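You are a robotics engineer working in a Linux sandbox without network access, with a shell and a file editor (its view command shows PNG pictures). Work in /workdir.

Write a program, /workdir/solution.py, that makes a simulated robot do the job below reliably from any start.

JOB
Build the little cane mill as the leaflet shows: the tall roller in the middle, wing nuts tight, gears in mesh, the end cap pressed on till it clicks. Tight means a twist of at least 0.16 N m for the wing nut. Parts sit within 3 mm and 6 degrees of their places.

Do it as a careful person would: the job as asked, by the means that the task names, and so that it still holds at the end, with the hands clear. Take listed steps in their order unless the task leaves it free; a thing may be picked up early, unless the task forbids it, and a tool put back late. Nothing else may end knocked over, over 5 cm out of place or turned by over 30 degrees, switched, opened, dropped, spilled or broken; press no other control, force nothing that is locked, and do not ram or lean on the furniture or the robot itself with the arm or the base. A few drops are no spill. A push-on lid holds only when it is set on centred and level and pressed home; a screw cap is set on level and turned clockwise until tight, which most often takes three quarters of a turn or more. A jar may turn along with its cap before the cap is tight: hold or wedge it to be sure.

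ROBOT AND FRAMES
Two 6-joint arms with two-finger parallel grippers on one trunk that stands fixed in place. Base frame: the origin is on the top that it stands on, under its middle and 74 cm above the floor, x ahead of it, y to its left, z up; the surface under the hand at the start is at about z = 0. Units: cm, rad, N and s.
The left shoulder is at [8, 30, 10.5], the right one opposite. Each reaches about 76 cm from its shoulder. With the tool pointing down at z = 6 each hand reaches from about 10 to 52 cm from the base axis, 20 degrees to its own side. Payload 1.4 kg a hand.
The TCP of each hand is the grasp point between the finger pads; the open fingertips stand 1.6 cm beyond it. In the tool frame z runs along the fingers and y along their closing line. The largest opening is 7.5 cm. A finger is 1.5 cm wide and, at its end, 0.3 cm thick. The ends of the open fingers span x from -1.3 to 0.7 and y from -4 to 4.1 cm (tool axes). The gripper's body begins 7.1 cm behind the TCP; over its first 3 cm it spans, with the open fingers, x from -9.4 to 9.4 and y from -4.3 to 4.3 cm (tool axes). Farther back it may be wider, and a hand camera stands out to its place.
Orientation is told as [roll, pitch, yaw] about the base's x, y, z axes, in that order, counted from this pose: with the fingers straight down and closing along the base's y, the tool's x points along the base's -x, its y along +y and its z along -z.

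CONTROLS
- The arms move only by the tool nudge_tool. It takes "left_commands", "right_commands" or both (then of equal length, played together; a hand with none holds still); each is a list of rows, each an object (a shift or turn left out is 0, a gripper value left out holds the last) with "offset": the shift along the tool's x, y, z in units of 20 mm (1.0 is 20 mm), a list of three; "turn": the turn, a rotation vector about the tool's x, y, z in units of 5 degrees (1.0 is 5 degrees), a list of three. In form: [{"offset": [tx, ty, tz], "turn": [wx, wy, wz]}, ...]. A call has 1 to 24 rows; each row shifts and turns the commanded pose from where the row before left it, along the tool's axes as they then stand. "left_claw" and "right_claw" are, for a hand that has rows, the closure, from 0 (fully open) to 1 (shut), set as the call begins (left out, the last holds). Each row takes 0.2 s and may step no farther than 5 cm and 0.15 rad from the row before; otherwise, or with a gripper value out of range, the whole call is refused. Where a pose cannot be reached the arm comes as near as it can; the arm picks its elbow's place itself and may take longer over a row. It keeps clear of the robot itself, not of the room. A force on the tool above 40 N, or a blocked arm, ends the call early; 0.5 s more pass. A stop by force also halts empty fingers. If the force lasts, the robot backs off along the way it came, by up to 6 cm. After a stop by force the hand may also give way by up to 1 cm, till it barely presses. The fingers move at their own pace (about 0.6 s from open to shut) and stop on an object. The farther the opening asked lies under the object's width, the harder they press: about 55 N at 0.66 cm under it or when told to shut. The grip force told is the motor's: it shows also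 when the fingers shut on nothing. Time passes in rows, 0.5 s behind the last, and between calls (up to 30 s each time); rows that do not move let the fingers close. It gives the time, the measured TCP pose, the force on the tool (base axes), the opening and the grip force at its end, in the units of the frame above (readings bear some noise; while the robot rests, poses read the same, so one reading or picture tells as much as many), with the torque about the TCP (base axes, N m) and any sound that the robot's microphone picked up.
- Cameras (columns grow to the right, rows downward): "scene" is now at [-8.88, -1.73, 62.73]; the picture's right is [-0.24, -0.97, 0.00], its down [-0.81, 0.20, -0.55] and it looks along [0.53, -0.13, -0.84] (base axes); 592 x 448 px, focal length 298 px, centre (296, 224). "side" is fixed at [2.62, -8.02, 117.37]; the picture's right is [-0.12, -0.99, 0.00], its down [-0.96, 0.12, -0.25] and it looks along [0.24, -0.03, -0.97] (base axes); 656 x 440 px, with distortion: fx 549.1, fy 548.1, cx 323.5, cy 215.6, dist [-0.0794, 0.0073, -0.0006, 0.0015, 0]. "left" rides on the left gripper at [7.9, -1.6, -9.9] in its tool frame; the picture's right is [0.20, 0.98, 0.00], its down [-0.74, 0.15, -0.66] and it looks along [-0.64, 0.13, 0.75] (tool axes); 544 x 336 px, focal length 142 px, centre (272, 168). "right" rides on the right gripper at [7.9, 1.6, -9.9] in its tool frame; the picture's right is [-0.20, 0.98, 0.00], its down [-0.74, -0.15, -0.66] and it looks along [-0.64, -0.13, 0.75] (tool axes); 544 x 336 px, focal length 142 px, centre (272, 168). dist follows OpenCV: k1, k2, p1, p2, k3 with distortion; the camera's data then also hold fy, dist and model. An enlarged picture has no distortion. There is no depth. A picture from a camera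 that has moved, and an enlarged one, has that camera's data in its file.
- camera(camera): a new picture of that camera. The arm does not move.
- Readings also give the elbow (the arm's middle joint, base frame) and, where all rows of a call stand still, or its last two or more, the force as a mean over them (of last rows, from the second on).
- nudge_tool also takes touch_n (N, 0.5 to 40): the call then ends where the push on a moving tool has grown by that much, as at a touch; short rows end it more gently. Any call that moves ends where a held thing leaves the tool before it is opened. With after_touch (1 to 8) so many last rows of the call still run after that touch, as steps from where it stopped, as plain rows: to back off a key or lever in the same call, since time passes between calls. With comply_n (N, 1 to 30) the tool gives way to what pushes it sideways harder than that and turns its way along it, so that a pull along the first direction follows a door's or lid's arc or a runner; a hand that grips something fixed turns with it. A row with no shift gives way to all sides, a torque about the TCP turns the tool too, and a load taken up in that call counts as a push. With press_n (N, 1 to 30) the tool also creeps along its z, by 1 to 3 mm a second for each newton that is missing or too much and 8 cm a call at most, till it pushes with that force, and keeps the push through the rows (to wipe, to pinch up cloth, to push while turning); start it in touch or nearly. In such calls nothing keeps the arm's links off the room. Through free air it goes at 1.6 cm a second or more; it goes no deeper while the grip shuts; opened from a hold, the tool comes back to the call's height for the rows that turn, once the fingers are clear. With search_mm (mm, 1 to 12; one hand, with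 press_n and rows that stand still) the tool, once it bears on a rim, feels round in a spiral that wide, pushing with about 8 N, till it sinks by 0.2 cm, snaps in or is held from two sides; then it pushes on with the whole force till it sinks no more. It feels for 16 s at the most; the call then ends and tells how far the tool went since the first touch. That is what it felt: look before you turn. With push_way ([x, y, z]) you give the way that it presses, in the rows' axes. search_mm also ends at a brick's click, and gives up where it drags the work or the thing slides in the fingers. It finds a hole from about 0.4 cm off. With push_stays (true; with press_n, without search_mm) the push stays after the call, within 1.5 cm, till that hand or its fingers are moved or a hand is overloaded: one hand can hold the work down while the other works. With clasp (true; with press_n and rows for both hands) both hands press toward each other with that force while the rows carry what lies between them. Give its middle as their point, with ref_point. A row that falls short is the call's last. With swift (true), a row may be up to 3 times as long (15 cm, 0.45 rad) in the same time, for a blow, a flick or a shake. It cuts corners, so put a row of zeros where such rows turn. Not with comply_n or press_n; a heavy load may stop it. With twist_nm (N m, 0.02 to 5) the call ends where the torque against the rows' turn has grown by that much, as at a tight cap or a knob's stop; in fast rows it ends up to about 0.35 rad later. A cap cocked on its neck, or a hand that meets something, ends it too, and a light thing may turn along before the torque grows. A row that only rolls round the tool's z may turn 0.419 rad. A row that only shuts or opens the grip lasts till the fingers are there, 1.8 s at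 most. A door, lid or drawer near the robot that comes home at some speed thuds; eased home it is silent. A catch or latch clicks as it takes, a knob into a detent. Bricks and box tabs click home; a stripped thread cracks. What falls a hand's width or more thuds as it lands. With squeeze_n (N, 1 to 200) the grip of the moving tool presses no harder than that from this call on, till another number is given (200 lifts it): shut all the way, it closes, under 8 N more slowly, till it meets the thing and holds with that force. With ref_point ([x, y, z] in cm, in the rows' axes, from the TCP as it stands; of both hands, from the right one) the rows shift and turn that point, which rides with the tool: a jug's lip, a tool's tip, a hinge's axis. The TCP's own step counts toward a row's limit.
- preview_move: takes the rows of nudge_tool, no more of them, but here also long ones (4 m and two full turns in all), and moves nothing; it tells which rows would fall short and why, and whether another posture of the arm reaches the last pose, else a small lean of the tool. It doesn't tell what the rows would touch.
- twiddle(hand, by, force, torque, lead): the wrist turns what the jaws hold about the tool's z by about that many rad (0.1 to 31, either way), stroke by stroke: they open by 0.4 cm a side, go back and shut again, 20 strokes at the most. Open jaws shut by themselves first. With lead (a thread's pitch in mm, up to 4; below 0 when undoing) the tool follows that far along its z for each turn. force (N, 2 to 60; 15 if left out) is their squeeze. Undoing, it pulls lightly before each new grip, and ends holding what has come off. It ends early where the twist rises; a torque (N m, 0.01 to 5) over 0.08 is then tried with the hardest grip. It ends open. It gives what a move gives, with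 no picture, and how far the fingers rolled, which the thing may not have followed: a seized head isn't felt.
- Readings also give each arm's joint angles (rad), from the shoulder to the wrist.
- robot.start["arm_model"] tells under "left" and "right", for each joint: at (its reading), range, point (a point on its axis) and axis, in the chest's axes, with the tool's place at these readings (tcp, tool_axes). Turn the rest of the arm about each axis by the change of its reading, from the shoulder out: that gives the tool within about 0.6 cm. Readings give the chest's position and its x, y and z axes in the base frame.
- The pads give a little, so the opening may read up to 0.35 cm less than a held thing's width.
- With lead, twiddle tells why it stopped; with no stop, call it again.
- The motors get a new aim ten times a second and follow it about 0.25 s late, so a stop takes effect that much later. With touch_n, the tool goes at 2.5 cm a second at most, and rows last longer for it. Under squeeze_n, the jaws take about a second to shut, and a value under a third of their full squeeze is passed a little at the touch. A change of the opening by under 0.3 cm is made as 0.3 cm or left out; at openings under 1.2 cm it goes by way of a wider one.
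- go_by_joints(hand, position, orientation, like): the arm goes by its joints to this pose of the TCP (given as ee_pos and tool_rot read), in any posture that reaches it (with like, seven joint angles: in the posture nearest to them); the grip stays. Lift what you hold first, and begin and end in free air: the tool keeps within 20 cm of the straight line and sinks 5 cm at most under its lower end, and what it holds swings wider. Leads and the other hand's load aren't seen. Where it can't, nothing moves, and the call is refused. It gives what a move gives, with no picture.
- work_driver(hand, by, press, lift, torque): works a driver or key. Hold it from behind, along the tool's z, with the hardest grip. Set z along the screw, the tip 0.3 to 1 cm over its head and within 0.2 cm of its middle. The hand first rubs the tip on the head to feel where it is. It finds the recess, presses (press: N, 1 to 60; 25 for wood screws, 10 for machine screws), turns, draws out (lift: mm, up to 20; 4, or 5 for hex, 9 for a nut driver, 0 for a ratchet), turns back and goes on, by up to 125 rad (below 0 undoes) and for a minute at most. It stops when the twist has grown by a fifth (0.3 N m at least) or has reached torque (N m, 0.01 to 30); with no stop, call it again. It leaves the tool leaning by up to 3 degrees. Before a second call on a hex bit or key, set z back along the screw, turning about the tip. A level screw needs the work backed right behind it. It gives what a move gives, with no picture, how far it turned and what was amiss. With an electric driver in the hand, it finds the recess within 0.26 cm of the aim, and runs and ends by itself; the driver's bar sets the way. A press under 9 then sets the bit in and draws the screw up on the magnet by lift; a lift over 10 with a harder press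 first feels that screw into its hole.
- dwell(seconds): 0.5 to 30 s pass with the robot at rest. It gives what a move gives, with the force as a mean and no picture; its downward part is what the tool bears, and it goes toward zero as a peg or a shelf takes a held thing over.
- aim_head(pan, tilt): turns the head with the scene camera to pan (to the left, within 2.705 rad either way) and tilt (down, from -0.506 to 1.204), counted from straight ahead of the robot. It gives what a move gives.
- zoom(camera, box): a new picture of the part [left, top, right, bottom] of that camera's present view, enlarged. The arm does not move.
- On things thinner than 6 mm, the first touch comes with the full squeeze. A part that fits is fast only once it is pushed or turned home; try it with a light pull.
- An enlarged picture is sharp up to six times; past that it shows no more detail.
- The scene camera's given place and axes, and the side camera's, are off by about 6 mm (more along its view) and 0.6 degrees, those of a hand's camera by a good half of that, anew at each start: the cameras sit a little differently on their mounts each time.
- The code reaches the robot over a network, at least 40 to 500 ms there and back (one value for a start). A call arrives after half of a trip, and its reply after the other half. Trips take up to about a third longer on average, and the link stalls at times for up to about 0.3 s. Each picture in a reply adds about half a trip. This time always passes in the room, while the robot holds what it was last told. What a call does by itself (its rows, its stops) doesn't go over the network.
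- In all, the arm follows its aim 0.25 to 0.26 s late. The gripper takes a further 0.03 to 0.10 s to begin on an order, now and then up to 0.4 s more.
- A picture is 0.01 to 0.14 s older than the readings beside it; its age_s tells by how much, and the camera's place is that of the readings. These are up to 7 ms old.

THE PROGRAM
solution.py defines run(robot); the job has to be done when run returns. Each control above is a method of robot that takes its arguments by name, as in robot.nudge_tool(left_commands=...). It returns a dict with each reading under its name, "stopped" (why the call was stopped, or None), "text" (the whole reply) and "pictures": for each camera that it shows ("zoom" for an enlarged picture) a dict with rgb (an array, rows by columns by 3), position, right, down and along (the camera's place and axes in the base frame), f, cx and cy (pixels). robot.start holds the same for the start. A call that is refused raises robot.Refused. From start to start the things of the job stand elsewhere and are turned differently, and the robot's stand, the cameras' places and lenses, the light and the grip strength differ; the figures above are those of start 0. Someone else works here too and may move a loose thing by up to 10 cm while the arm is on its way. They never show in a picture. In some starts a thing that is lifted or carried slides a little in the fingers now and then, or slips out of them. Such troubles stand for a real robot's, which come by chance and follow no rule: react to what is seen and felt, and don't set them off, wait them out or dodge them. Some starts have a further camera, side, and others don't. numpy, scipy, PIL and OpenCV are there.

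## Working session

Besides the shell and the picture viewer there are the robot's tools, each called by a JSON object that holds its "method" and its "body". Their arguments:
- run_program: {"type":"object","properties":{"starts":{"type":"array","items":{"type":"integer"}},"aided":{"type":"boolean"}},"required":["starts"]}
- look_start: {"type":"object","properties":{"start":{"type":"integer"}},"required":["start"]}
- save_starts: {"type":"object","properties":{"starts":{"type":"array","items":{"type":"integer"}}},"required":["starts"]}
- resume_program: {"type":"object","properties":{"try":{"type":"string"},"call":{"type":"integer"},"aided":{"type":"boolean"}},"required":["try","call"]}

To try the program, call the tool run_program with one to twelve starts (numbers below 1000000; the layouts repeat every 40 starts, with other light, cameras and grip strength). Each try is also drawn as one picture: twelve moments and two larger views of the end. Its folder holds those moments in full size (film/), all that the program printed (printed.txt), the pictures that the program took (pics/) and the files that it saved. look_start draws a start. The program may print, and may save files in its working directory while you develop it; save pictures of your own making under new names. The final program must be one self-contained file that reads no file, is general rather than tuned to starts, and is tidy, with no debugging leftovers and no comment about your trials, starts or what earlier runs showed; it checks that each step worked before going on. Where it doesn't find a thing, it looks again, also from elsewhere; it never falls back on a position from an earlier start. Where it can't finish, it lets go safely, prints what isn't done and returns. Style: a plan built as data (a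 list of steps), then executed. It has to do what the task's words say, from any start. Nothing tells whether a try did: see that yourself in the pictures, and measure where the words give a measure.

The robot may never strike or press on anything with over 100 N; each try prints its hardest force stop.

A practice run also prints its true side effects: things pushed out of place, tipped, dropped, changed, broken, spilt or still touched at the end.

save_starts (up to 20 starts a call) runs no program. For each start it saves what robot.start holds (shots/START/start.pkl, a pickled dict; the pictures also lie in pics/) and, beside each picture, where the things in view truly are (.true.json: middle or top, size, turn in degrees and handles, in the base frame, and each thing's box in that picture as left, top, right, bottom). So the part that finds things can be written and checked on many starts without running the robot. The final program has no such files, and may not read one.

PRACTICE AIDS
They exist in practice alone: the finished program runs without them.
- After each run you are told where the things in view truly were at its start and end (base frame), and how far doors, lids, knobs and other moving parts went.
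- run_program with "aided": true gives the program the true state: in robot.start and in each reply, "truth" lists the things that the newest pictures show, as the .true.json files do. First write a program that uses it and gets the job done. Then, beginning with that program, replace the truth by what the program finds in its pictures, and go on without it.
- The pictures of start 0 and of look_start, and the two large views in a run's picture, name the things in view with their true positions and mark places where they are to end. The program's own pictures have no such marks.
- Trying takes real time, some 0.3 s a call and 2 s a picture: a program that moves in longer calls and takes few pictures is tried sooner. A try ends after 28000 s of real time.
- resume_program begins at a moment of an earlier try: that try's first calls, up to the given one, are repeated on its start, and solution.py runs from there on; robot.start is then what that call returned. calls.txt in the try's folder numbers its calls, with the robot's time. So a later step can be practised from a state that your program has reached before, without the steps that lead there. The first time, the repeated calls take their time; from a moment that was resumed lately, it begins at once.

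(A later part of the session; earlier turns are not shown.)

```bash
cd /workdir && cp solution.py /tmp/final_070.py && rm -rf /tmp/src_070 && cp -r src /tmp/src_070 && cat exp/crank.py && cat harness.py && ls runs | tail -20
```

```text
def experiment(robot):
    b = rebuild(robot, 412, 16, {10: -41, 12: 67})
    global ATTEMPTS
    ATTEMPTS = 4
    setop = Arm.set_opening
    def noted(self, opening, **k):
        r = setop(self, opening, **k)
        if opening == 0.0 and not self.held:
            for cam in ('scene', 'side', self.side): snap(b, 'grip_' + cam, cam, self.tool[:3, 3], 12)
            say('CLOSED', self.opening)
            if 1.6 < self.opening < 2.9 and b.to_do()[0].kind is CRANK:
                g = grips_of(CRANK); g.widths[g.widths > 1.55] = round(self.opening + 0.1, 1)
        return r
    Arm.set_opening = noted
    go_on(b)

# ======== dev harness
import os, pickle, sys, time, traceback, io
np.set_printoptions(precision=2, suppress=True, linewidth=200)
_D = dict(n=0, t0=time.time(), img=0, robot=None)
def say(*a):
    with open('log.txt', 'a') as f: print('%4d %4.0f' % (_D['n'], time.time() - _D['t0']), *a, file=f)
def show(tag, fit):
    os.makedirs('dbg', exist_ok=True); views = []
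    for s in fit.sightings:
        if s.view not in views: views.append(s.view)
    ims = []
    for v in views:
        im = v.rgb[..., ::-1].copy()
        for s in fit.sightings:
            if s.view is v:
                for p in s.trace()[1]: cv2.circle(im, tuple((p * 16).astype(int)), 9, (0, 255, 0), -1, cv2.LINE_AA, 4)
        ims.append(cv2.copyMakeBorder(im, 0, 448 - im.shape[0], 0, 0, 0))
    cv2.imwrite('dbg/%04d_%s.jpg' % (_D['n'], tag), np.hstack(ims), [1, 90])
_NAMED = lambda: {**{'K' + k.name: k for k in KINDS}, **{'S' + s.name: s for s in PLAN}, **{n: v for n, v in globals().items() if n.endswith('_SHAPE') or isinstance(v, type) and v.__module__ == Shape.__module__}}
class _P(pickle.Pickler):
    def persistent_id(s, o):
        if isinstance(o, _Robot): return 'robot'
        return s.names.get(id(o))
class _U(pickle.Unpickler):
    def persistent_load(s, n): return _D['robot'] if n == 'robot' else _NAMED()[n]
def checkpoint(b, tag, *args):
    os.makedirs('ck', exist_ok=True)
    with open('ck/%04d.pkl' % _D['n'], 'wb') as f:
        p = _P(f); p.names = {id(v): n for n, v in _NAMED().items()}; p.dump((b, tag, args, None))
    say('CK', tag, *[a.name for a in args if isinstance(a, Step)])
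def restore(path):
    b, tag, args, parts = _U(open(path, 'rb')).load()
    b.link.clicks = getattr(b.link, 'clicks', 0); b.link.last = _D['robot'].start; _D['n'] = int(os.path.basename(path)[:4])
    for a in b.world.arms.values(): _old_arm(a)
    return b, args
def extra(r): return ' / '.join(l for l in r['text'].splitlines() if not l.startswith(('time_s', 'left_', 'right_', 'chest', 'head', 'left joints', 'right joints')))[:500]
def truths(*names):
    if not _D['robot'].start.get('truth'): return ''
    r = _D['robot'].camera(camera='scene')
    return [(t['centre'], t['yaw'], t['tilt']) for t in r.get('truth', []) if any(n in t['name'] for n in names)]
def snap(b, tag, camera, point, height):
    os.makedirs('dbg', exist_ok=True); cv2.imwrite('dbg/%04d_%s.jpg' % (_D['n'], tag), b.eyes.shoot(camera, np.array(point, float), height).rgb[..., ::-1])
class _Robot:
    def __init__(s, r): s.r, s.start, s.Refused = r, r.start, r.Refused
    def __getattr__(s, name):
        f = getattr(s.r, name)
        def call(**k):
            r = f(**k); _D['n'] += 1; _D['last'] = r
            if r.get('truth'): _D['truth'] = r['truth']
            if name not in ('zoom', 'camera'):
                with open('moves.txt', 'a') as o: print(_D['n'], name, {a: (len(v) if 'commands' in a else v) for a, v in k.items()}, '|', extra(r), file=o)
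            return r
        return call
_run = run
def run(robot):
    _D['robot'] = robot = _Robot(robot); _D['t0'] = time.time()
    try: experiment(robot)
    except Exception: say(traceback.format_exc())
    say('END')
def experiment(robot): _run(robot)
def go_on(b): b.work(); b.withdraw()
def _old_arm(a):
    if hasattr(a, 'drawn_mount'):
        a.first_mount, a.mount_doubt = a.drawn_mount @ pose(a.errors[12:15], rot(a.errors[15:18])), 1.0; a.errors[12:18] = 0; del a.drawn_mount
def rebuild(robot, start, done, turns={}):
    """A builder for a resumed unaided try: `done` steps are built in, arms parked."""
    robot.start = pickle.load(open('/workdir/shots/%d/start.pkl' % start, 'rb'))
    b = Builder(robot); b.link.call('dwell', seconds=0.5)
    assert b.eyes.find_mill()
    for i, s in enumerate(PLAN[:done]):
        if s.skill != 'screw_on':
            T = b.seat_of(s) @ spin(turns.get(i, 0) * DEG); b.world.parts.append(Part(s.kind, T, T, tight=True))
    tiles = b.eyes.tiles(); b.eyes.find_bystanders(tiles); b.eyes.survey(tiles, b.eyes.shoot_fixed)
    for arm in b.world.arms.values(): b.calibrate(arm)
    for arm in b.world.arms.values(): b.park(arm)
    checkpoint(b, 'rebuilt')
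    return b
060_start403
060_start404
060_start405
060_start406
061_start401
062_start401
063_start312
064_start312
065_start407
065_start408
065_start409
065_start410
065_start411
065_start412
065_start413
065_start414
067_start412
068_start408
069_start408
069_start409
```

```bash
cd /workdir && cat src/k_build.py src/i_steps.py
```

```text
# ---------------------------------------------------------------- building the mill

ATTEMPTS = 12


def arc(start, end, step):
    """Angles from start to end, closer together at both ends."""
    count = math.ceil(abs(end - start) / step) + 1
    speed = np.minimum(np.minimum(np.arange(count) + 1, np.arange(count, 0, -1)) / 2, 1)
    return start + (end - start) * np.cumsum(speed) / speed.sum()


def sits_right(T, seat):
    """Whether a part stands upright in a seat or, like a nut on its thread, has gone farther down."""
    x, y, z = (T - seat)[:3, 3]
    return math.hypot(x, y, max(z, 0)) < 0.45 and angle_between(T[:3, 2], Z) < 7 * DEG


class Builder(Hands):
    """The skills that the plan's steps name."""

    def seat_of(self, step):
        return self.world.mill @ pose(step.seat, rot(Z * step.heading * DEG))

    def fetch(self, step, goals):
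        """Get a part for the step into a hand, gripped so that it can go to one of the goals, and bring it there."""
        for _ in range(12):
            parts = self.world.loose(step.kind)
            if not parts:
                raise Trouble(f"no {step.kind.name} is in sight")
            in_the_way = [p for p in parts if np.linalg.norm(p.T[:2, 3] - goals[0].T[:2, 3]) < 2.0]
            route = (cheapest(Route(self.world, part, goals) for part in in_the_way or parts)
                     or cheapest(route for part in parts for route in clearing_routes(self.world, part)))
            if route: say("route", step.name, route.arm.side, "%.1f" % route.cost, route.part.middle, "tilt %.0f" % (route.part.tilt / DEG), "w %.2f" % route.width, "lean %.0f" % (angle_between((route.start @ route.grip)[:3, 2], -Z) / DEG), route.grip[:3, 3])  # DEV
            if not route:
                self.shove(parts)
            elif self.pick_up(route):
                if in_the_way:
                    route.part.home = None
                    self.rise(route.arm)
                spot, T = self.carry(route)
                if spot in goals:
                    checkpoint(self, "over", step, route.arm.side, spot, T)  # DEV
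                    return route.arm, spot, T
                self.set_down(route.arm, spot, T)
        raise Trouble(f"the {step.kind.name} can't be gripped the right way")

    def leave(self, arm, seat):
        """Let the held part go in its seat, and see that it sits there."""
        part = arm.held
        self.let_go(arm)
        part.T = seat
        seen = self.sight_seated(arm, part)
        say("TRUE", truths(part.kind.name.split()[-1]))  # DEV
        if seen is not None and not sits_right(seen, seat):
            part.T = seen
            raise Trouble(f"the {part.kind.name} doesn't sit right")
        part.T = part.seat = seat if seen is None else seat @ spin(rotvec(inv(seat) @ seen)[2])

    def set_on(self, step, most):
        """Fetch a round part and lower it into its seat. Returns the arm, which still holds it, and the seat."""
        top = step.ledges[0] + HOVER
        arm, _, seat = self.fetch(step, [Spot(self.seat_of(step), 24, ((0, 0), (top / 2, 0), (top, 0)), socket=True)])
        return arm, self.put_in(arm, seat, step.ledges, most=most)

    def slip_on(self, step):
        self.leave(*self.set_on(step, step.push))

    def press_on(self, step):
        """Set the cap on and press ever harder till it clicks."""
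        clicks = self.link.clicks
        arm, seat = self.set_on(step, 6.0)
        for force in np.arange(6.0, step.push + 1, 3.0):
            reply = arm.reach(shifted(seat, -0.2 * Z) @ inv(arm.in_hand), force=force, step=0.3)
            say("   press %.0f" % force, self.height_over(arm, seat), reply[arm.side + "_ft_force"], extra(reply))  # DEV
            if self.link.clicks > clicks or reply["stopped"]:
                break
        if self.link.clicks == clicks:
            raise Trouble("the end cap doesn't click")
        self.leave(arm, seat)

    def over_shaft(self, seat, roller, height):
        """The seat, moved to where the roller's shaft is seen at that height."""
        along = height - roller.seat[2, 3]
        return lambda: shifted(seat, (apply(roller.T, Z * along) - seat[:3, 3]) * (1, 1, 0))

    def lay_bridge(self, step):
        """Thread the bridge on the tall shaft, then on the other shafts and the studs. Within its play, draw it
        away from the side to which the crank's weight will lean the tall shaft."""
        pause, top = 3.7, step.ledges[0] + HOVER
        arm, spot, seat = self.fetch(step, [
            Spot(self.seat_of(step), 2, ((0, 0), (pause, 0), (pause, turn * DEG), (top, turn * DEG)),
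                 socket=True, cost=abs(turn) / 30)
            for turn in range(-60, 61, 15)])
        rollers, halfway = self.world.seated(KING_ROLLER, SIDE_ROLLER), station(seat, *spot.way[-2])
        on_king = self.over_shaft(halfway, self.world.seated_at(seat, KING_ROLLER), 15.5)
        self.put_in(arm, halfway, np.subtract(step.ledges[:2], pause), rollers, on_king, firm=0.0)
        threaded = step.ledges[4] + 0.5
        self.put_in(arm, station(seat, threaded), np.subtract(step.ledges[2:4], threaded), rollers,
                    by_ends=True, most=6.0, twist=0.5 * DEG, firm=0.0)
        self.ease_down(arm, seat, step.ledges[4], rollers)
        checkpoint(self, "eased", arm.side, seat)  # DEV
        arm.reach(shifted(seat, (-0.4, -0.08, 0.0)) @ inv(arm.in_hand), force=1.0)
        self.leave(arm, seat)

    def screw_on(self, step):
        """Set a wing nut on its stud's thread and give it a first turn."""
        half = 30 * DEG
        way = ((0, -half), (0, half), (step.ledges[0] + HOVER, half))
        arm, _, thread = self.fetch(step, [Spot(self.seat_of(step), 24, way, socket=True)])
        self.put_in(arm, thread @ spin(half), step.ledges)
        arm.reach(*[thread @ spin(turn) @ inv(arm.in_hand) for turn in arc(half, -half, 0.1)], force=3.0)
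        self.leave(arm, thread @ spin(-half))

    def tighten(self, step):
        """Turn a wing nut down stroke by stroke, gripping two flats of its body or the tips of its wings."""
        seat = self.seat_of(step)
        nut = self.world.seated_at(seat, NUT)
        arm, grip, first, last = widest_sweep(self.world, seat, nut)
        height, wings = nut.T[2, 3] - seat[2, 3], heading((inv(seat) @ nut.T)[:3, 0])

        def at(bearing):
            return station(seat, max(height - 0.15, 0.0), bearing) @ grip

        def bearing_now():
            middle = (first + last) / 2
            return middle + wrap(heading((inv(seat) @ arm.tool @ inv(grip))[:3, 0]) - middle)

        def next_grip():
            return max((first - (first - wings - offset * DEG) % math.pi, offset * DEG) for offset in (22.5, 90, -22.5))

        self.travel(arm, shifted(at(next_grip()[0]), 1.2 * Z), NUT_OPENING)
        seen = self.sight_seated(arm, nut, 6.0)
        if seen is not None:
            wings = heading((inv(seat) @ seen)[:3, 0])
        for stroke in range(36):
            start, offset = next_grip()
            arm.sweep([at(bearing) for bearing in arc(bearing_now(), start, 0.3)], NUT_OPENING, swift=True)
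            arm.settle(at(start), 0.2, 1)
            turning = [at(bearing) for bearing in arc(start, last, 0.3 if height > 0.1 else 0.16)]
            reply = arm.sweep(turning, 0.0, swift=True, twist_nm=0.25)
            if arm.opening < 1.2:
                raise Trouble("the fingers missed the wing nut")
            while (reply["stopped"] or reply[arm.side + "_torque"][2] > 0.22) and bearing_now() > last:
                say("  stop", extra(reply), reply[arm.side + "_torque"], "%.0f" % (bearing_now() / DEG))  # DEV
                reply = arm.glide(at(bearing_now() - 6 * DEG))
                if reply[arm.side + "_torque"][2] > TIGHT:
                    break
            height -= (start - bearing_now()) * THREAD_PITCH / (2 * math.pi)
            wings = bearing_now() - offset
            nut.T = nut.seat = station(seat, max(height, 0.0), wings)
            say("stroke %.0f..%.0f w %.2f h %.2f" % (start / DEG, bearing_now() / DEG, arm.opening, height), reply[arm.side + "_torque"], extra(reply))  # DEV
            if reply[arm.side + "_torque"][2] > TIGHT:
                arm.glide(arm.tool)
                arm.set_opening(NUT_OPENING)
                arm.glide(shifted(arm.tool, Z * 1.6))
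                nut.T = nut.seat = station(seat, 0.0, wings)
                seen = self.sight_seated(arm, nut, 6.0)
                say("TRUE", truths("nut"))  # DEV
                if seen is not None and seen[2, 3] > seat[2, 3] + 0.3:
                    raise Trouble("the wing nut is stuck short of the bridge")
                nut.tight = True
                return
        raise Trouble("the wing nut doesn't get tight")

    def key_on(self, step):
        """Slide a gear or the crank on the flats of its shaft, and turn it to its heading before any teeth meet."""
        seat, top = self.seat_of(step), step.ledges[0] + HOVER
        roller = self.world.seated_at(seat, KING_ROLLER, SIDE_ROLLER)
        for arm in self.world.arms.values():
            self.park(arm)
        roller.detail = SHAFT_SHAPES[roller.kind.name]
        flats = self.eyes.find_turn(roller, roller.detail, 60) + (30 * DEG if step.kind is CRANK else 0)
        turn, pause = wrap(flats - step.heading * DEG, 60 * DEG), 0.0
        if roller.kind is SIDE_ROLLER:
            neighbour = self.eyes.find_turn(self.world.seated_at(self.world.mill, GEAR), GEAR.shape, 30)
            meshing, pause = wrap(turn + neighbour, 30 * DEG), step.ledges[1]
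            seat, turn = seat @ spin(turn - meshing), meshing
        way = ((0, 0), (pause, -HEX_PLAY), (pause, HEX_PLAY), (pause, turn),
               (top, turn - 0.2), (top, turn + 0.2), (top, turn))
        sixths = range(-2, 4) if step.kind is CRANK else [0]
        goals = [Spot(seat @ spin(k * 60 * DEG), step.kind.turns, way, socket=True, cost=12.0 * (k != 0))
                 for k in sixths]
        arm, _, seat = self.fetch(step, goals)
        ledges = [ledge - pause for ledge in step.ledges if ledge > pause]
        aim = self.over_shaft(station(seat, pause, turn), roller, seat[2, 3] + step.ledges[0])
        entered = self.put_in(arm, aim(), ledges, [roller], aim, most=step.push, twist=9 * DEG, firm=0.0)
        seat = pose([*entered[:2, 3], seat[2, 3]], seat[:3, :3])
        beyond = -math.copysign(HEX_PLAY, turn)
        angles = (*arc(turn, beyond, 0.1), beyond / 2, 0.0)
        arm.reach(*[station(seat, pause + 0.1, angle) @ inv(arm.in_hand) for angle in angles])
        outward = 0.02 * (seat - self.world.mill)[:3, 3] * (1, 1, 0)
        if self.lower(arm, shifted(seat, outward), step.ledges, step.push, twist=5 * DEG) > 0.3:
            raise Trouble(f"the {step.kind.name} doesn't go down")
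        roller.T = roller.seat = roller.seat @ spin(-turn)
        roller.detail = None
        self.leave(arm, seat)

    # ---- keeping track

    def get_ready(self):
        self.clear_the_view()
        if not self.eyes.find_mill():
            for arm in self.world.arms.values():
                arm.follow([arm.q, np.array(PARKED[arm.side][1])])
            if not self.eyes.find_mill():
                raise Trouble("the mill's foot can't be made out")
        tiles = self.eyes.tiles()
        self.eyes.find_bystanders(tiles)
        self.eyes.survey(tiles, self.eyes.shoot_fixed)
        self.look_past_arms([1])
        checkpoint(self, "surveyed")  # DEV
        for arm in self.world.arms.values():
            self.calibrate(arm)
        self.look_closely(KINDS)
        self.eyes.sort_rollers()

    def free_hands(self):
        """Put down what the hands hold, and take them out of the way."""
        for arm in self.world.arms.values():
            made_out = False
            if arm.held:
                with suppress(Trouble):
                    self.sight_held(arm)
                    made_out = True
            narrow = not arm.held and arm.opening < NUT_OPENING - 0.5
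            if narrow and self.world.arm_clearance(arm, arm.q[None], NUT_OPENING)[0] > 0:
                arm.set_opening(NUT_OPENING)
            self.rise(arm)
            if arm.held:
                self.put_aside(arm, made_out)
        for arm in self.world.arms.values():
            self.park(arm)

    def put_aside(self, arm, made_out):
        """Lay the held part down in a free place or where it was taken from, or else as flat as the grip allows.
        If it can't be made out in the hand, feel for the ground from higher up."""
        world, part, grip = self.world, arm.held, inv(arm.in_hand)
        spots = [spot for spot in way_stations(world, part) if made_out or not spot.socket]
        if part.home is not None:
            spots.append(Spot(part.home, 1, cost=1.0))
        found = best_spot(world, arm, part, grip, arm.held_width, spots, np.zeros(len(spots)))
        if not found:
            spots = way_stations(world, part, [(tilt, tilt) for tilt in range(5, 180, 10)])
            heights = np.array([4 * apply(spot.T, part.kind.middle)[2] for spot in spots])
            found = best_spot(world, arm, part, grip, max(arm.held_width, 1.3), spots, heights)
        if not found:
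            raise Trouble(f"the {part.kind.name} can't be laid down")
        spot, T = found
        self.travel(arm, station(T, 3.0 if made_out else 6.0) @ grip)
        self.set_down(arm, spot, T)

    def check_work(self):
        """See that the mill holds all that has been put in. A part that two looks don't find there is lost."""
        for part in self.eyes.check_mill():
            arm = self.look_down_on(part.middle)
            if arm and self.eyes.is_absent(part, self.eyes.close_ups(arm)(part.middle, 2 * part.kind.shape.radius + 6)):
                self.world.lose(part)
                raise Trouble(f"the {part.kind.name} is no longer in its place")

    def look_in_seat(self, step):
        """A part that got out of the fingers over its seat may be on its way in, or in it."""
        seat, world = self.seat_of(step), self.world
        lost = [p for p in world.lost if p.kind is step.kind and np.linalg.norm((p.T - seat)[:2, 3]) < 3]
        arm = self.look_down_on(seat[:3, 3]) if lost and world.missing([step.kind]) else None
        if arm:
            views = self.eyes.close_ups(arm)(seat[:3, 3], 2 * step.kind.shape.radius + 8)
            turn, down_thread = rotvec(inv(seat) @ lost[-1].T)[2], (-0.4, -0.8) if step.kind is NUT else ()
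            fits = [fit_part(step.kind, views, station(seat, height, turn + more), world.covers())
                    for height in (0, *step.ledges, *down_thread) for more in step.kind.other_turns()]
            fit, T = max(fits, key=lambda pair: pair[0].score)
            say("in seat? %.2f" % fit.score, (inv(seat) @ T)[:3, 3], rotvec(inv(seat) @ T) / DEG)  # DEV
            if fit.score > CLEAR + 0.05:
                world.parts.append(Part(step.kind, T, T if sits_right(T, seat) else None))

    def take_stock(self, step):
        self.world.shunned = []
        self.check_work()
        self.eyes.check_parts()
        self.look_in_seat(step)
        self.look_past_arms([0, 1])
        self.look_closely([step.kind])
        self.eyes.sort_rollers()

    def is_done(self, step):
        """Whether the step's seat is filled, and, for a nut that is to be tightened, whether that was felt."""
        there = [p for p in self.world.seated(step.kind) if np.linalg.norm((p.seat - self.seat_of(step))[:2, 3]) < 1.5]
        return bool(there) and (step.skill != "tighten" or there[0].tight)

    def to_do(self):
        return [step for step in PLAN if not self.is_done(step)]

    def work(self):
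        """Do the plan's steps in their order. Where one goes wrong, clear up, look again and go on from there."""
        failures, shaken, step = dict.fromkeys(PLAN, 0), False, PLAN[0]
        while shaken or self.to_do():
            step = (self.to_do() or [step])[0]
            checkpoint(self, "step", step)  # DEV
            if not self.world.is_open(self.seat_of(step), step.kind, self.world.seated()):
                raise Trouble(f"the way to the {step.kind.name}'s seat is closed")
            try:
                if shaken:
                    self.free_hands()
                    self.take_stock(step)
                else:
                    getattr(self, step.skill)(step)
                    self.check_work()
                shaken = False
            except Exception as mishap:
                say("TROUBLE", mishap, "" if isinstance(mishap, Trouble) else traceback.format_exc())  # DEV
                failures[step], shaken = failures[step] + 1, True
                if failures[step] == ATTEMPTS:
                    raise
                print(f"{self.link.last['time_s']:.0f} s, {step.name}: {mishap}. Clearing up and looking again.")

    def withdraw(self):
        """End with empty hands, clear of the work; at the worst, set down what they hold right below them."""
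        with suppress(Exception):
            self.free_hands()
            return
        for arm in self.world.arms.values():
            with suppress(Trouble):
                T = arm.tool
                if arm.held:
                    arm.glide(shifted(T, Z * (TABLE - T[2, 3])), step=0.6, touch_n=8)
                arm.held = None
                arm.set_opening(min(arm.opening + 1.5, OPEN))
                arm.glide(arm.tool @ pose(-Z * APPROACH), shifted(T, 6 * Z) @ pose(-Z * APPROACH), touch_n=12)
        with suppress(Exception):
            self.free_hands()


def run(robot):
    builder = Builder(robot)
    try:
        builder.get_ready()
        builder.work()
        print("The mill is built.")
    except Exception as mishap:
        say("GAVE UP", traceback.format_exc())  # DEV
        print(f"Stopped: {mishap}. Not done: {'; '.join(step.name for step in builder.to_do())}.")
    builder.withdraw()


# ---------------------------------------------------------------- the plan


@dataclass(eq=False)
class Step:
    """What to do with a part: its seat on the foot, the heights over the seat at which it may catch
    on its way down, its heading there (degrees) and the most force (N) that it is pushed with."""
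    name: str
    skill: str
    kind: Kind
    seat: tuple
    ledges: tuple = ()
    heading: float = 0.0
    push: float = 12.0


PLAN = [
    Step("put in the middle bush", "slip_on", BUSH, (0, 0, 1.1), (1.4,)),
    Step("put in the right bush", "slip_on", BUSH, (0, -5, 1.1), (1.4,)),
    Step("put in the left bush", "slip_on", BUSH, (0, 5, 1.1), (1.4,)),
    Step("put in the tall roller", "slip_on", KING_ROLLER, (0, 0, 1.4), (2.0,)),
    Step("put in the right roller", "slip_on", SIDE_ROLLER, (0, -5, 1.4), (2.0,)),
    Step("put in the left roller", "slip_on", SIDE_ROLLER, (0, 5, 1.4), (2.0,)),
    Step("put on the right spacer", "slip_on", SPACER, (0, -10.8, 2.55), (10.35,)),
    Step("put on the left spacer", "slip_on", SPACER, (0, 10.8, 2.55), (10.35,)),
    Step("put on the bridge", "lay_bridge", BRIDGE, (0, 0, 10.05), (6.45, 5.55, 3.15, 2.85, 1.0)),
    Step("start the right wing nut", "screw_on", NUT, (0, -10.8, 11.9), (1.0,)),
    Step("tighten the right wing nut", "tighten", NUT, (0, -10.8, 11.1)),
    Step("start the left wing nut", "screw_on", NUT, (0, 10.8, 11.9), (1.0,)),
    Step("tighten the left wing nut", "tighten", NUT, (0, 10.8, 11.1)),
    Step("put on the middle gear", "key_on", GEAR, (0, 0, 11.1), (5.4, 4.5)),
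    Step("mesh the right gear", "key_on", GEAR, (0, -5, 11.1), (2.1, 1.2), 15),
    Step("mesh the left gear", "key_on", GEAR, (0, 5, 11.1), (2.1, 1.2), 15),
    Step("put on the crank", "key_on", CRANK, (0, 0, 13.5), (3.0, 2.1), 30, 6.0),
    Step("press on the end cap", "press_on", CAP, (0, 0, 15.6), (0.9,), push=48.0),
]
HOVER = 1.0
THREAD_PITCH, TIGHT = 0.125, 0.34
```

```bash
cd /workdir && cat src/j_hands.py
```

```text
# ---------------------------------------------------------------- picking up and putting down

CLEAR, FAINT = 0.33, 0.24
LOOKOUTS = np.array([(x, y, 0.0) for x in (-14, 14) for y in (-36, -14, 14, 36)])


def slips(arm):
    """How the held part may lie after it has pivoted between the pads or, if it is long, slid along them."""
    pivots = [turned(arm.in_hand, Y * angle * DEG, 0.5 * Z) for angle in (18, -18, 36, -36, 54, -54)]
    shape, down = arm.held.kind.shape, unit(arm.tool[2, :3] * (-1, 0, -1))
    along = arm.in_hand[:3, shape.half.argmax()]
    ways = [down] + [way for way in (along, -along) if -0.5 < way @ down < 0.95]
    slides = [far * way for far in (1.5, 2.5, 3.5, 4.5) for way in ways if far < shape.half.max()]
    return [shifted(arm.in_hand, slide) for slide in slides] + pivots


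def well_held(arm):
    """Whether the pads still lie on one of the held part's holds."""
    points = [hold.point for hold in arm.held.kind.holds if abs(hold.width - arm.held_width) < 0.6]
    return np.linalg.norm(apply(arm.in_hand, points) - (-0.2, 0, 0.75), axis=1).min() < 1.4


class Hands:
    """What the arms can do with any part."""

    def __init__(self, robot):
        self.link, self.world = Link(robot), World()
        self.world.arms = {side: Arm(self.link, side) for side in ("left", "right")}
        self.eyes = Eyes(self.link, self.world)

    # ---- getting about

    def clear_the_view(self):
        """Raise both hands from where they start and swing them aside."""
        for arm in self.world.arms.values():
            T = arm.tool
            outward = unit((T[:3, 3] - ARM_BASE[arm.side]) * (1, 1, 0))
            arm.glide(shifted(turned(T, cross(outward, Z) * 25 * DEG, T[:3, 3]), Z * 10), step=3.0)
            arm.follow([arm.q, np.array(PARKED[arm.side][0])])

    def park(self, arm, which=0):
        goal = np.array(PARKED[arm.side][which])
        if abs(arm.q - goal).max() > 0.1:
            arm.follow(self.world.find_path(arm, goal))
            arm.bias = np.eye(4)

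    def reopen(self, arm, opening):
        """Set the empty fingers; where they might touch something meanwhile, first go toward the parking place."""
        def room(q):
            openings = np.linspace(arm.opening, opening, 4)
            return np.min([self.world.arm_clearance(arm, q, between) for between in openings], 0)

        if abs(opening - arm.opening) < 0.15:
            return
        if room(arm.q[None])[0] < 0.6:
            path = self.world.find_path(arm, np.array(PARKED[arm.side][0]))
            for i, leg in enumerate(np.linspace(path[:-1], path[1:], 40, axis=1)):
                clear = leg[room(leg) > 1.2]
                if len(clear):
                    arm.follow(path[:i + 1] + [clear[0]])
                    break
        arm.set_opening(opening)

    def travel(self, arm, T, opening=None):
        for other in self.world.arms.values():
            if other is not arm and not other.held:
                self.park(other)
        if opening:
            self.reopen(arm, opening)
        if gap(arm.tool, T)[0] > 8:
            arm.bias = np.eye(4)
        q, room = arm.joints(T)
        if room < 0:
            raise Trouble(f"the {arm.side} arm doesn't reach there")
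        arm.follow(self.world.find_path(arm, q), 0.7 if arm.held else 1.0)
        arm.settle(T, 0.25, 1)

    # ---- looking

    def scenery(self, point, without=()):
        """The shapes by which a hand near this point tells where it is."""
        if abs(point[1]) > HOLDERS[0][1] - 2:
            return [self.world.board]
        parts = [(p.detail or p.kind.shape, p.T) for p in self.world.seated() if p not in without]
        return [(FOOT_SHAPE, self.world.mill)] + parts

    def viewpoints(self, arm, point):
        """Postures in which the hand's camera has a point before it, and the room round the arm in each."""
        low, high = [-2.2, -0.6, 0.6, -0.3, -0.8, -1.7], [2.2, 1.3, 2.4, 1.4, 0.8, 1.7]
        q = np.random.default_rng(2).uniform(low, high, (45000, 6))
        tools = arm.tool_at(q)
        seen = np.linalg.inv(tools @ arm.mount)[:, :3] @ np.r_[point, 1]
        far = np.linalg.norm(seen, axis=1)
        good = (far > 20) & (far < 36) & (abs(seen[:, 0]) < 0.7 * seen[:, 2]) & (tools[:, 2, 2] < -0.45)
        q = q[good & (seen[:, 1] < -0.05 * seen[:, 2]) & (seen[:, 1] > -0.75 * seen[:, 2])][:600]
        return q, self.world.arm_clearance(arm, q, OPEN, reach=9.0) if len(q) else np.zeros(0)

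    def look_down_on(self, point):
        """Take a hand to where its camera has a steep, clear view of a point. Returns that arm, or None."""
        options = []
        for arm in self.world.arms.values():
            q, gaps = self.viewpoints(arm, point)
            q = q[(gaps > 4) & (arm.tool_at(q)[:, 2, 3] > 17)]
            for posture, eye in zip(q, arm.camera_at(q)[:, :3, 3]):
                options.append((unit(eye - point)[2] - 0.01 * np.linalg.norm(eye - point), arm, posture))
        if not options:
            return None
        _, arm, posture = max(options, key=lambda option: option[0])
        self.travel(arm, arm.tool_at(posture))
        return arm

    def look_past_arms(self, parkings):
        for which in parkings:
            if self.world.missing():
                for arm in self.world.arms.values():
                    self.park(arm, which)
                self.eyes.survey(self.eyes.tiles(), self.eyes.shoot_fixed)

    def look_closely(self, kinds):
        """Look for the missing parts of these kinds with the hands' cameras: where they may be, then all round."""
        eyes, world = self.eyes, self.world
        for lead in world.open_leads(kinds)[:5]:
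            arm = self.look_down_on(lead.middle) if world.missing([lead.kind]) else None
            if arm:
                group = next(group for group in SEARCHES if lead.kind in group)
                eyes.name_part(group, eyes.close_ups(arm), lead.middle)
        for point in [part.middle * (1, 1, 0) for part in world.lost[-1:]] + list(LOOKOUTS):
            arm = self.look_down_on(point) if world.missing(kinds) else None
            if arm:
                eyes.survey([eyes.shoot(arm.side, point, 38.0)], eyes.close_ups(arm))
        for lead in world.open_leads(kinds):
            if world.missing([lead.kind]):
                world.parts.append(lead)
        world.leads = []

    def locate_camera(self, arm, view, q, spread):
        wrist, covers = arm.chain(q)[0][4], self.world.solids(fixtures=False)
        camera = Unknown(arm.camera_at(q), spread, 3.3 * spread, about=wrist)
        marks = (FOOT_SHAPE, self.world.mill), (BOARD_SHAPE, np.eye(4))
        fit = Fit([Sighting(view, shape, [T], [camera], covers) for shape, T in marks], [camera])
        fit.hunt((1.0, 0.5, 0.2, 0.05, 0.0, 0.0), round(3 + 6 * spread))
        say("cal", arm.side, np.round(fit.support, 2), fit.counts, camera.T[:3, 3] - camera.guess[:3, 3], "%.2f" % (gap(camera.T, camera.guess)[1] / DEG))  # DEV
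        show("cal", fit)  # DEV
        return Sight(view, q, camera.T, wrist, fit.doubt(camera), fit.score * (fit.counts[0] > 150))

    def reconcile(self, arm, sights):
        """Fit each view anew, starting from what the others tell. Returns the sights that agree."""
        for i, sight in enumerate(sights):
            arm.learn([other for other in sights if other is not sight and other.score > CLEAR])
            sights[i] = max(sight, self.locate_camera(arm, sight.view, sight.q, 0.5), key=lambda one: one.score)
        clear = [sight for sight in sights if sight.score > CLEAR]
        say("misfits", arm.learn(clear))  # DEV
        return [sight for sight, misfit in zip(clear, arm.learn(clear)) if misfit < 2.5]

    def sight_fingers(self, arm):
        """Put the camera's place on the hand right by where the open fingers show."""
        view, mount = self.eyes.shoot(arm.side, apply(arm.tool, -0.6 * Z), 9.5), Unknown(arm.mount, 0.33, 0.3)
        view.covers = []
        fingers = Sighting(view, open_fingers_shape(), [np.eye(4)], [mount])
        fit = Fit([fingers], [mount]).hunt((1.0, 0.4, 0.1, 0.0, 0.0), 12)
        say("fingers", arm.side, "%.2f" % fit.score, mount.x)  # DEV
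        if fit.score > 0.5:
            arm.first_mount, arm.mount_doubt, arm.errors[12:18] = mount.T, 0.13, 0.0

    def calibrate(self, arm):
        """Look at the mill from several postures, to learn where the hand truly is."""
        q, gaps = self.viewpoints(arm, 3.0 * Z)
        sights, good = [], []
        while len(good) < 6 and len(sights) < 12:
            spread = [1.3, 0.9, 0.7, 0.6, 0.5, 0.5][len(good)]
            choice = q[gaps >= min(3.0 + 4.0 * spread, np.sort(gaps)[-12])]
            novelty = [np.linalg.norm((choice - sight.q) * [2, 1.5, 1.5, 1.5, 1.5, 0.7], axis=1) for sight in sights]
            merit = np.min(novelty, 0) if sights else -np.linalg.norm(choice - np.median(choice, 0), axis=1)
            self.travel(arm, arm.tool_at(choice[merit.argmax()]))
            if arm.mount_doubt == 1.0:
                self.sight_fingers(arm)
            sights.append(self.locate_camera(arm, self.eyes.shoot(arm.side, 3.0 * Z, 30.0), arm.q, spread))
            good = [sight for sight in sights if sight.score > CLEAR]
            if len(good) >= 6:
                good = self.reconcile(arm, sights)
            if good:
                arm.learn(good)
        say("errors", arm.errors / ERROR_SIZES)  # DEV
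        if len(good) < 4:
            raise Trouble(f"the {arm.side} hand's camera doesn't make out the mill")

    def sight_loose(self, arm, part):
        """Look at a part from over it, and put right its pose and the hand's. Returns whether it lies as thought."""
        kind, world = part.kind, self.world
        covers, size = world.covers([part]), 2 * min(kind.shape.radius, 6.5) + 3
        near = self.eyes.shoot(arm.side, part.middle, size)
        far = self.eyes.shoot_fixed(part.middle, 2 * kind.shape.radius + 4)
        place = Unknown(part.T, 0.15, min(3.0, 10 / kind.shape.radius), about=part.middle)
        tool, cameras = Unknown(arm.tool, 0.3, 0.4), [Unknown(view.C, 0.05, 0.001) for view in far]
        close = Sighting(near, kind.shape, [place], [tool, arm.mount], covers)
        distant = [Sighting(view, kind.shape, [place], [camera], covers) for view, camera in zip(far, cameras)]
        Fit(distant, [place]).run((1.0, 0.2, 0.0))
        Fit([close], [tool]).hunt((1.3, 0.6, 0.2, 0.0), 4, 0.5)
        fit = Fit([close] + distant, [place, tool] + cameras).run((0.3, 0.1, 0.0, 0.0))
        say("sight", kind.name, np.round(fit.support, 2), fit.counts, "part", place.T[:3, 3] - part.T[:3, 3], "tool", tool.T[:3, 3] - arm.tool[:3, 3])  # DEV
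        show("sight", fit)  # DEV
        if fit.score > CLEAR and gap(tool.T, arm.tool)[0] < 1.0:
            part.T = place.T
            arm.seen_at(tool.T)
            return True
        self.find_again(arm, part)
        return False

    def find_again(self, arm, part):
        """Look for a part where it was. If it isn't made out, the hand still keeps clear of that place as it leaves."""
        self.world.lose(part)
        if not self.eyes.name_part([part.kind], self.eyes.close_ups(arm), part.middle, 6.0):
            self.world.shunned.append((part.kind.solid, part.T))
            raise Trouble(f"the {part.kind.name} is no longer where it was")
        self.world.parts[-1].misses = part.misses

    def fit_scene(self, arm, views, part, place, at_mill, loose=(), doubt=1.0, least=CLEAR):
        """Fit a part's place (in the hand if it is held), at the mill also the hand's pose and those of the parts
        that sit loosely there. Returns how well the hand's camera sees the part, and how well it or else the fixed
        cameras see where the hand is."""
        tool, covers = Unknown(arm.tool, 0.25 * doubt, 0.4 * doubt), self.world.covers([part])
        links, solid = ([tool, place], arm.tool @ place.T) if part is arm.held else ([place], place.T)
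        fixed = {view: Unknown(view.C, 0.1 if at_mill else 0.04, 0.001) for view in views if view.camera != arm.side}
        eyes = {view: [fixed[view]] if view in fixed else [tool, arm.mount] for view in views}
        wobbly = [Unknown(p.seat, 0.03, [0.7, 0.7, 2.0]) for p in loose]
        scenery = [(shape, T, T) for shape, T in self.scenery(solid[:3, 3], [part, *loose])]
        scenery += [(p.detail or p.kind.shape, p.T, unknown) for p, unknown in zip(loose, wobbly)]
        around = [Sighting(view, shape, [link], eyes[view],
                           [cover for cover in covers if cover[1] is not T] + [(part.kind.solid, solid)], 300)
                  for view in views for shape, T, link in scenery if at_mill]
        around = [s for s in around if len(s.trace()[1]) > 15]
        itself = [Sighting(view, part.kind.shape, links, eyes[view], covers) for view in views]
        for group, unknown in ((around, tool), (itself, place)):
            if any(s.view not in fixed for s in group):
                Fit([s for s in group if s.view not in fixed], [unknown]).hunt((1.0, 0.4, 0.1, 0.0), 4, 0.4)
        blind = at_mill and sum(len(s.trace()[1]) for s in around if s.view not in fixed) < 120
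        fit = Fit(itself + around, [tool, place, *fixed.values(), *wobbly])
        fit.best_of([fit.x, np.r_[np.zeros(6), fit.x[6:]]][:1 + at_mill], (0.5, 0.15, 0.0, 0.0)[1 - blind:], 0.48)
        seen, afar = ([fit.score_of([s for s in group if (s.view in fixed) == far]) for group in (itself, around)]
                      for far in (False, True))
        if seen[0] > CLEAR:
            seen[0] = max(seen[0], fit.score_of(itself))
        if blind:
            seen[1] = min(afar)
        elif sum(count for s, count in zip(itself, fit.counts) if s.view in fixed) > 150:
            seen[1] = max(seen[1], min(seen[0], *afar) - 0.1)
        say("held" if part is arm.held else "seen", part.kind.name, np.round(seen, 2), np.round(fit.support[:len(itself)], 2), fit.counts[:len(itself)], "place", (place.T @ pose(part.kind.middle) - place.guess @ pose(part.kind.middle))[:3, 3], rotvec(inv(place.guess) @ place.T) / DEG, "tool", tool.T[:3, 3] - arm.tool[:3, 3], "%.1f" % (gap(tool.T, arm.tool)[1] / DEG))  # DEV
        show("held", fit)  # DEV
        if seen[1] > least:
            arm.seen_at(tool.T)
            for p, unknown in zip(loose, wobbly):
                p.T = unknown.T
        return seen

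    def sight_held(self, arm, at_mill=False, loose=(), doubt=1.0):
        """Look at the held part, to put right how it lies in the hand."""
        self.check_grip(arm)
        part, kind = arm.held, arm.held.kind
        T, size = arm.tool @ arm.in_hand, min(kind.shape.radius, 6.0)
        end, middle = T[:3, 3], apply(T, kind.middle)
        spans = [(end, 6.0), ((end + middle) / 2, 12 + 2 * size)] if at_mill else [(middle, 2 * size + 3)]
        views = [self.eyes.shoot(arm.side, *span) for span in spans]
        views += self.eyes.shoot_fixed(middle, 2 * kind.shape.radius + 8)
        tries = [(arm.in_hand, wider, CLEAR) for wider in (doubt, 2.0, 4.0)]
        tries += [(slip, 2.5, CLEAR + 0.05) for slip in slips(arm)]
        for guess, wider, least in tries + [(arm.in_hand, doubt, FAINT)]:
            grip = Unknown(guess, 0.15 * wider, 3.0 * wider, about=0.5 * Z)
            seen = self.fit_scene(arm, views, part, grip, at_mill, loose, min(wider, 2.5), least)
            if min(seen[:1 + at_mill]) > least:
                arm.in_hand = grip.T
                part.T = arm.tool @ arm.in_hand
                return
        raise Trouble(f"the {kind.name} in the hand can't be made out")

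    def sight_seated(self, arm, part, turn=2.0):
        """Look at a part in the mill. Returns its pose as seen, or None."""
        size = part.kind.shape.radius
        views = [self.eyes.shoot(arm.side, part.middle, 2 * min(size, 6.0) + 8)]
        views += self.eyes.shoot_fixed(part.middle, 2 * size + 8)
        for wider, angle in [(1.0, 0.0)] + [(3.0, angle) for angle in part.kind.other_turns()]:
            turns = [1.5 * wider, 1.5 * wider, turn * wider]
            place = Unknown(part.T @ spin(angle), 0.12 * wider, turns, about=part.middle)
            if self.fit_scene(arm, views, part, place, True, doubt=min(wider, 2.0))[0] > CLEAR + 0.05 * (angle != 0):
                return place.T
        return None

    # ---- taking and letting go

    def widest(self, arm, T, width, part):
        """How far the fingers can open round a part, with the tool at T."""
        q = arm.joints(np.array([T, T @ pose(-Z * APPROACH / 2)]))[0]
        openings = [min(OPEN, round(width + play, 1)) for play in (1.8, 1.4, 1.0, LEAST_PLAY)]
        gaps = [self.world.arm_clearance(arm, q, opening, [part], reach=0.5).min() for opening in openings]
        return next(opening for opening, room in zip(openings, gaps) if room > min(0.3, gaps[-1] - 0.03))

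    def pick_up(self, route):
        """Grip and lift a part. Returns False where the grip has to be chosen anew."""
        arm, part = route.arm, route.part
        part.T, part.misses = route.start, part.misses + ((arm.side, route.start @ route.grip),)
        opening = self.widest(arm, part.T @ route.grip, route.width, part)
        self.travel(arm, part.T @ route.grip @ pose(-Z * APPROACH), opening)
        if not self.sight_loose(arm, part):
            return False
        T = part.T @ route.grip
        if self.world.arm_clearance(arm, arm.joints(T[None])[0], opening, [part])[0] < -0.12:
            return False
        arm.glide(T @ pose(-Z * 2.5))
        arm.settle(T @ pose(-Z * 2.5), 0.1, 2)
        reply = arm.glide(T, step=0.6, touch_n=12)
        arm.settle(T, 0.08, 2)
        if part.kind is NUT and abs(part.tilt - 90 * DEG) < 15 * DEG:
            over_ground = self.world.clearance(T[None], hand_balls(arm.side, opening), [])[0]
            arm.reach(shifted(T, -Z * (over_ground + 0.15)), step=0.3)
        say("at grip", reply["stopped"], (inv(T) @ arm.tool)[:3, 3], "open %.2f/%.2f" % (arm.opening, opening), reply[arm.side + "_ft_force"])  # DEV
        reply = arm.set_opening(0.0)
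        say("gripped %.2f of %.2f" % (arm.opening, route.width), reply[arm.side + "_gripper_force"], reply[arm.side + "_ft_force"])  # DEV
        on_corners = part.kind is GEAR and HUB_FLATS + 0.17 < arm.opening < 3.0
        if on_corners or not -0.45 < arm.opening - route.width < 0.25:
            arm.set_opening(opening)
            arm.glide(T @ pose(-Z * APPROACH))
            if on_corners:
                part.T = part.T @ spin(30 * DEG)
                return False
            self.find_again(arm, part)
            raise Trouble(f"the grip on the {part.kind.name} missed")
        arm.held, arm.in_hand, arm.held_width, part.home = part, inv(route.grip), arm.opening, part.T
        T, arm.sent = arm.tool, arm.read()
        reply = arm.reach(T, shifted(T, Z * 1.0), shifted(T, Z * 3.2), step=0.7)
        say("lifted", reply[arm.side + "_ft_force"], "%.2f" % arm.opening, arm.tool[:3, 3] - T[:3, 3], (arm.q - arm.joints(shifted(T, Z * 3.2))[0]) / DEG)  # DEV
        arm.settle(shifted(T, Z * 3.2), 0.3, 2)
        self.sight_held(arm)
        if not well_held(arm):
            self.set_down(arm, Spot(part.home, 1), part.home)
            return False
        part.misses = ()
        return True

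    def shove(self, parts):
        """Slide one of these parts with the fingertips to where it is easier to grip."""
        options = [option for part in parts if part.kind.shape.radius < 4.5 for option in shoves(self.world, part)]
        if not options:
            raise Trouble(f"no {parts[0].kind.name} is within reach")
        _, arm, part, start, move = max(options, key=lambda option: option[0])
        say("shove", arm.side, part.middle, move, "lean %.0f" % (angle_between(start[:3, 2], -Z) / DEG), ["%.1f" % o[0] for o in options])  # DEV
        before = part.middle
        self.travel(arm, shifted(start, 3 * Z), SHOVE_OPENING)
        if self.sight_loose(arm, part):
            start = shifted(start, (part.middle - before) * (1, 1, 0))
            arm.glide(start, step=0.6, touch_n=12)
            arm.settle(start, 0.1, 2)
            arm.glide(shifted(start, move), step=0.4, touch_n=15)
            way, T = unit(move), arm.tool
            part.T = shifted(part.T, way * max((T - start)[:3, 3] @ way - 0.8, 0))
            arm.glide(shifted(T, -0.7 * way), shifted(T, 3 * Z - 0.7 * way), step=0.6)
            self.find_again(arm, part)

    def check_grip(self, arm):
        if arm.opening < arm.held_width - 0.25:
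            part, arm.held = arm.held, None
            part.T = arm.tool @ arm.in_hand
            self.world.lose(part)
            raise Trouble(f"the {part.kind.name} slipped out of the fingers")

    def carry(self, route):
        """Bring the held part over the next spot of its route. Returns that spot and the part's pose there."""
        arm = route.arm
        for _ in range(3):
            grip = arm.in_hand
            spot, T = route.next_spot(inv(grip))
            self.travel(arm, station(T, *spot.way[-1]) @ inv(grip))
            self.sight_held(arm)
            if alike(grip, arm.in_hand):
                return spot, T
        raise Trouble(f"the {route.part.kind.name} keeps shifting in the fingers")

    def let_go(self, arm):
        part, T = arm.held, arm.tool
        part.T, arm.held = T @ arm.in_hand, None
        arm.reach(T, step=0.6)
        arm.set_opening(self.widest(arm, T, arm.held_width + 0.15, part))
        say("opened", (inv(T) @ arm.tool)[:3, 3], rotvec(inv(T) @ arm.tool) / DEG)  # DEV
        arm.glide(T @ pose(-Z * APPROACH), step=1.0)

    def move_part(self, arm, T):
        A = arm.tool @ arm.in_hand
        shares = np.linspace(0, 1, 2 + int(gap(A, T)[1] / 0.1))[1:]
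        arm.glide(*[blend(A, T, s) @ inv(arm.in_hand) for s in shares], step=0.6)
        arm.settle(T @ inv(arm.in_hand), 0.08, 2)
        arm.held.T = arm.tool @ arm.in_hand

    def line_up(self, arm, seat, entry, aside=0.0, loose=(), aim=None):
        """Bring the held part straight over a seat, till its end is about to enter. Returns the seat as it was seen."""
        kind = arm.held.kind
        for look in range(6):
            self.sight_held(arm, True, loose, 1.0 if look == 0 else 0.5)
            T, seat = arm.held.T, aim() if aim else seat
            if kind.turns == 24:
                seat = seat @ spin(rotvec(inv(seat) @ T)[2])
            off, allowed = inv(shifted(seat, aside)) @ T, 0.11 + 0.02 * look
            say("  off", off[:3, 3] - Z * entry, rotvec(off) / DEG)  # DEV
            tilt, turn = angle_between(off[:3, 2], Z), abs(rotvec(off)[2])
            true = (tilt < min(1.5 * DEG, allowed / kind.shape.half[:2].max())
                    and turn < (allowed / 12 if kind is BRIDGE else 3 * DEG))
            if math.hypot(*off[:2, 3]) < allowed and true and off[2, 3] < entry + 0.55:
                break
            if math.hypot(*off[:2, 3]) > 2.5 or tilt > 14 * DEG:
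                raise Trouble(f"the {kind.name} has shifted in the fingers")
            self.move_part(arm, shifted(seat, aside + Z * (entry + 0.3)))
        return seat

    def height_over(self, arm, seat):
        arm.held.T = arm.tool @ arm.in_hand
        return arm.held.T[2, 3] - seat[2, 3]

    def lower(self, arm, seat, ledges=(), most=12.0, twist=0.0, firm=3.0):
        """Let the held part down till it bears on something with the most force allowed, or lightly on its seat.
        Returns how far short of the seat it stays."""
        height, force, arm.sent = self.height_over(arm, seat), 0.0, arm.aim(arm.q)
        for _ in range(40):
            to_ledges = [max(height - ledge + 0.35, 0.5) for ledge in ledges if height > ledge - 0.2]
            stride = 0.15 if force else min([1.2] + to_ledges)
            goal = shifted(seat, Z * max(height - stride, -0.1))
            wiggle = force and twist and height > 0.3
            turns = np.array([1, -1, 0]) * twist * min(4 * force / most, 3) if wiggle else (0,)
            reply = arm.reach(*[goal @ spin(turn) @ inv(arm.in_hand) for turn in turns], force=force, step=0.4)
            asked, before, height = height - goal[2, 3] + seat[2, 3], height, self.height_over(arm, seat)
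            say("   down %.0f" % force, arm.held.T[:3, 3] - seat[:3, 3], rotvec(arm.held.T @ inv(seat)) / DEG, reply[arm.side + "_ft_force"], extra(reply))  # DEV
            self.check_grip(arm)
            if height < -0.2 or height < 0.25 and force >= firm or force >= most and before - height < 0.1:
                break
            if height < 0.15 or before - height < max(0.55 * asked, 0.1):
                force += 3.0
            elif before - height > 0.3:
                force = 0.0
        return height

    def lies_level(self, arm, seat, loose):
        """Look whether the held part has come down to a seat with both its ends."""
        self.sight_held(arm, True, loose, 0.5)
        say("  level", (inv(seat) @ arm.held.T)[:3, 3], "%.1f" % (arm.held.tilt / DEG))  # DEV
        return self.height_over(arm, seat) < 0.3 and arm.held.tilt < 1.7 * DEG

    def put_in(self, arm, seat, ledges, loose=(), aim=None, by_ends=False, **how):
        """Line the held part up and lower it into its seat; where it catches, lift it and try a little aside.
        A part that goes in by its ends may catch at one of them unfelt, so it is looked at."""
        for attempt in range(6):
            aside = 0.17 * (attempt > 1) * rot(Z * attempt * 2.4) @ X
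            seen = self.line_up(arm, seat, ledges[0], aside, loose, aim)
            checkpoint(self, "lined", arm.side, seen, ledges)  # DEV
            felt = self.lower(arm, shifted(seen, aside), ledges, **how) < 0.3
            if felt and (not by_ends or self.lies_level(arm, seen, loose)):
                return seen
            arm.reach(shifted(arm.tool, Z * (ledges[0] + 0.8 - self.height_over(arm, seat))), step=0.5)
        raise Trouble(f"the {arm.held.kind.name} doesn't go in")

    def ease_down(self, arm, seat, shoulder, loose):
        """Work the held part down over a shoulder in small circles, till it is seen to lie on its seat."""
        for attempt in range(6):
            heights = shoulder + np.linspace(0.35, -0.45, 16)
            asides = [0.3 * rot(Z * (2.1 * i + attempt)) @ X for i in range(len(heights))]
            way = [shifted(seat, Z * height + aside) @ inv(arm.in_hand) for height, aside in zip(heights, asides)]
            arm.reach(*way, step=0.6)
            self.lower(arm, seat, most=3.0)
            if self.lies_level(arm, seat, loose):
                return
            self.move_part(arm, shifted(seat, Z * (shoulder + 0.5)))
        raise Trouble(f"the {arm.held.kind.name} doesn't go down")

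    def set_down(self, arm, spot, T):
        """Let the held part go at a spot on its way."""
        part = arm.held
        if spot.socket:
            self.put_in(arm, T, (2.0,))
        else:
            self.lower(arm, T, most=3.0)
        self.let_go(arm)
        part.T = (spot.rest or spot).T
        if spot.rest not in (None, spot) and part.kind.turns < 24:
            self.find_again(arm, part)

    def rise(self, arm):
        """Draw the hand and what it holds straight up, out of whatever it is in."""
        for _ in range(8):
            goal = shifted(arm.tool, Z * 1.6)
            q, room = arm.joints(goal)
            if room < 0 or arm.room(q[None], arm.opening)[0] < 0:
                return
            if self.world.arm_clearance(arm, arm.q[None], arm.opening, load=self.world.load_of(arm))[0] > 0.4:
                return
            arm.glide(goal, step=0.6)
```

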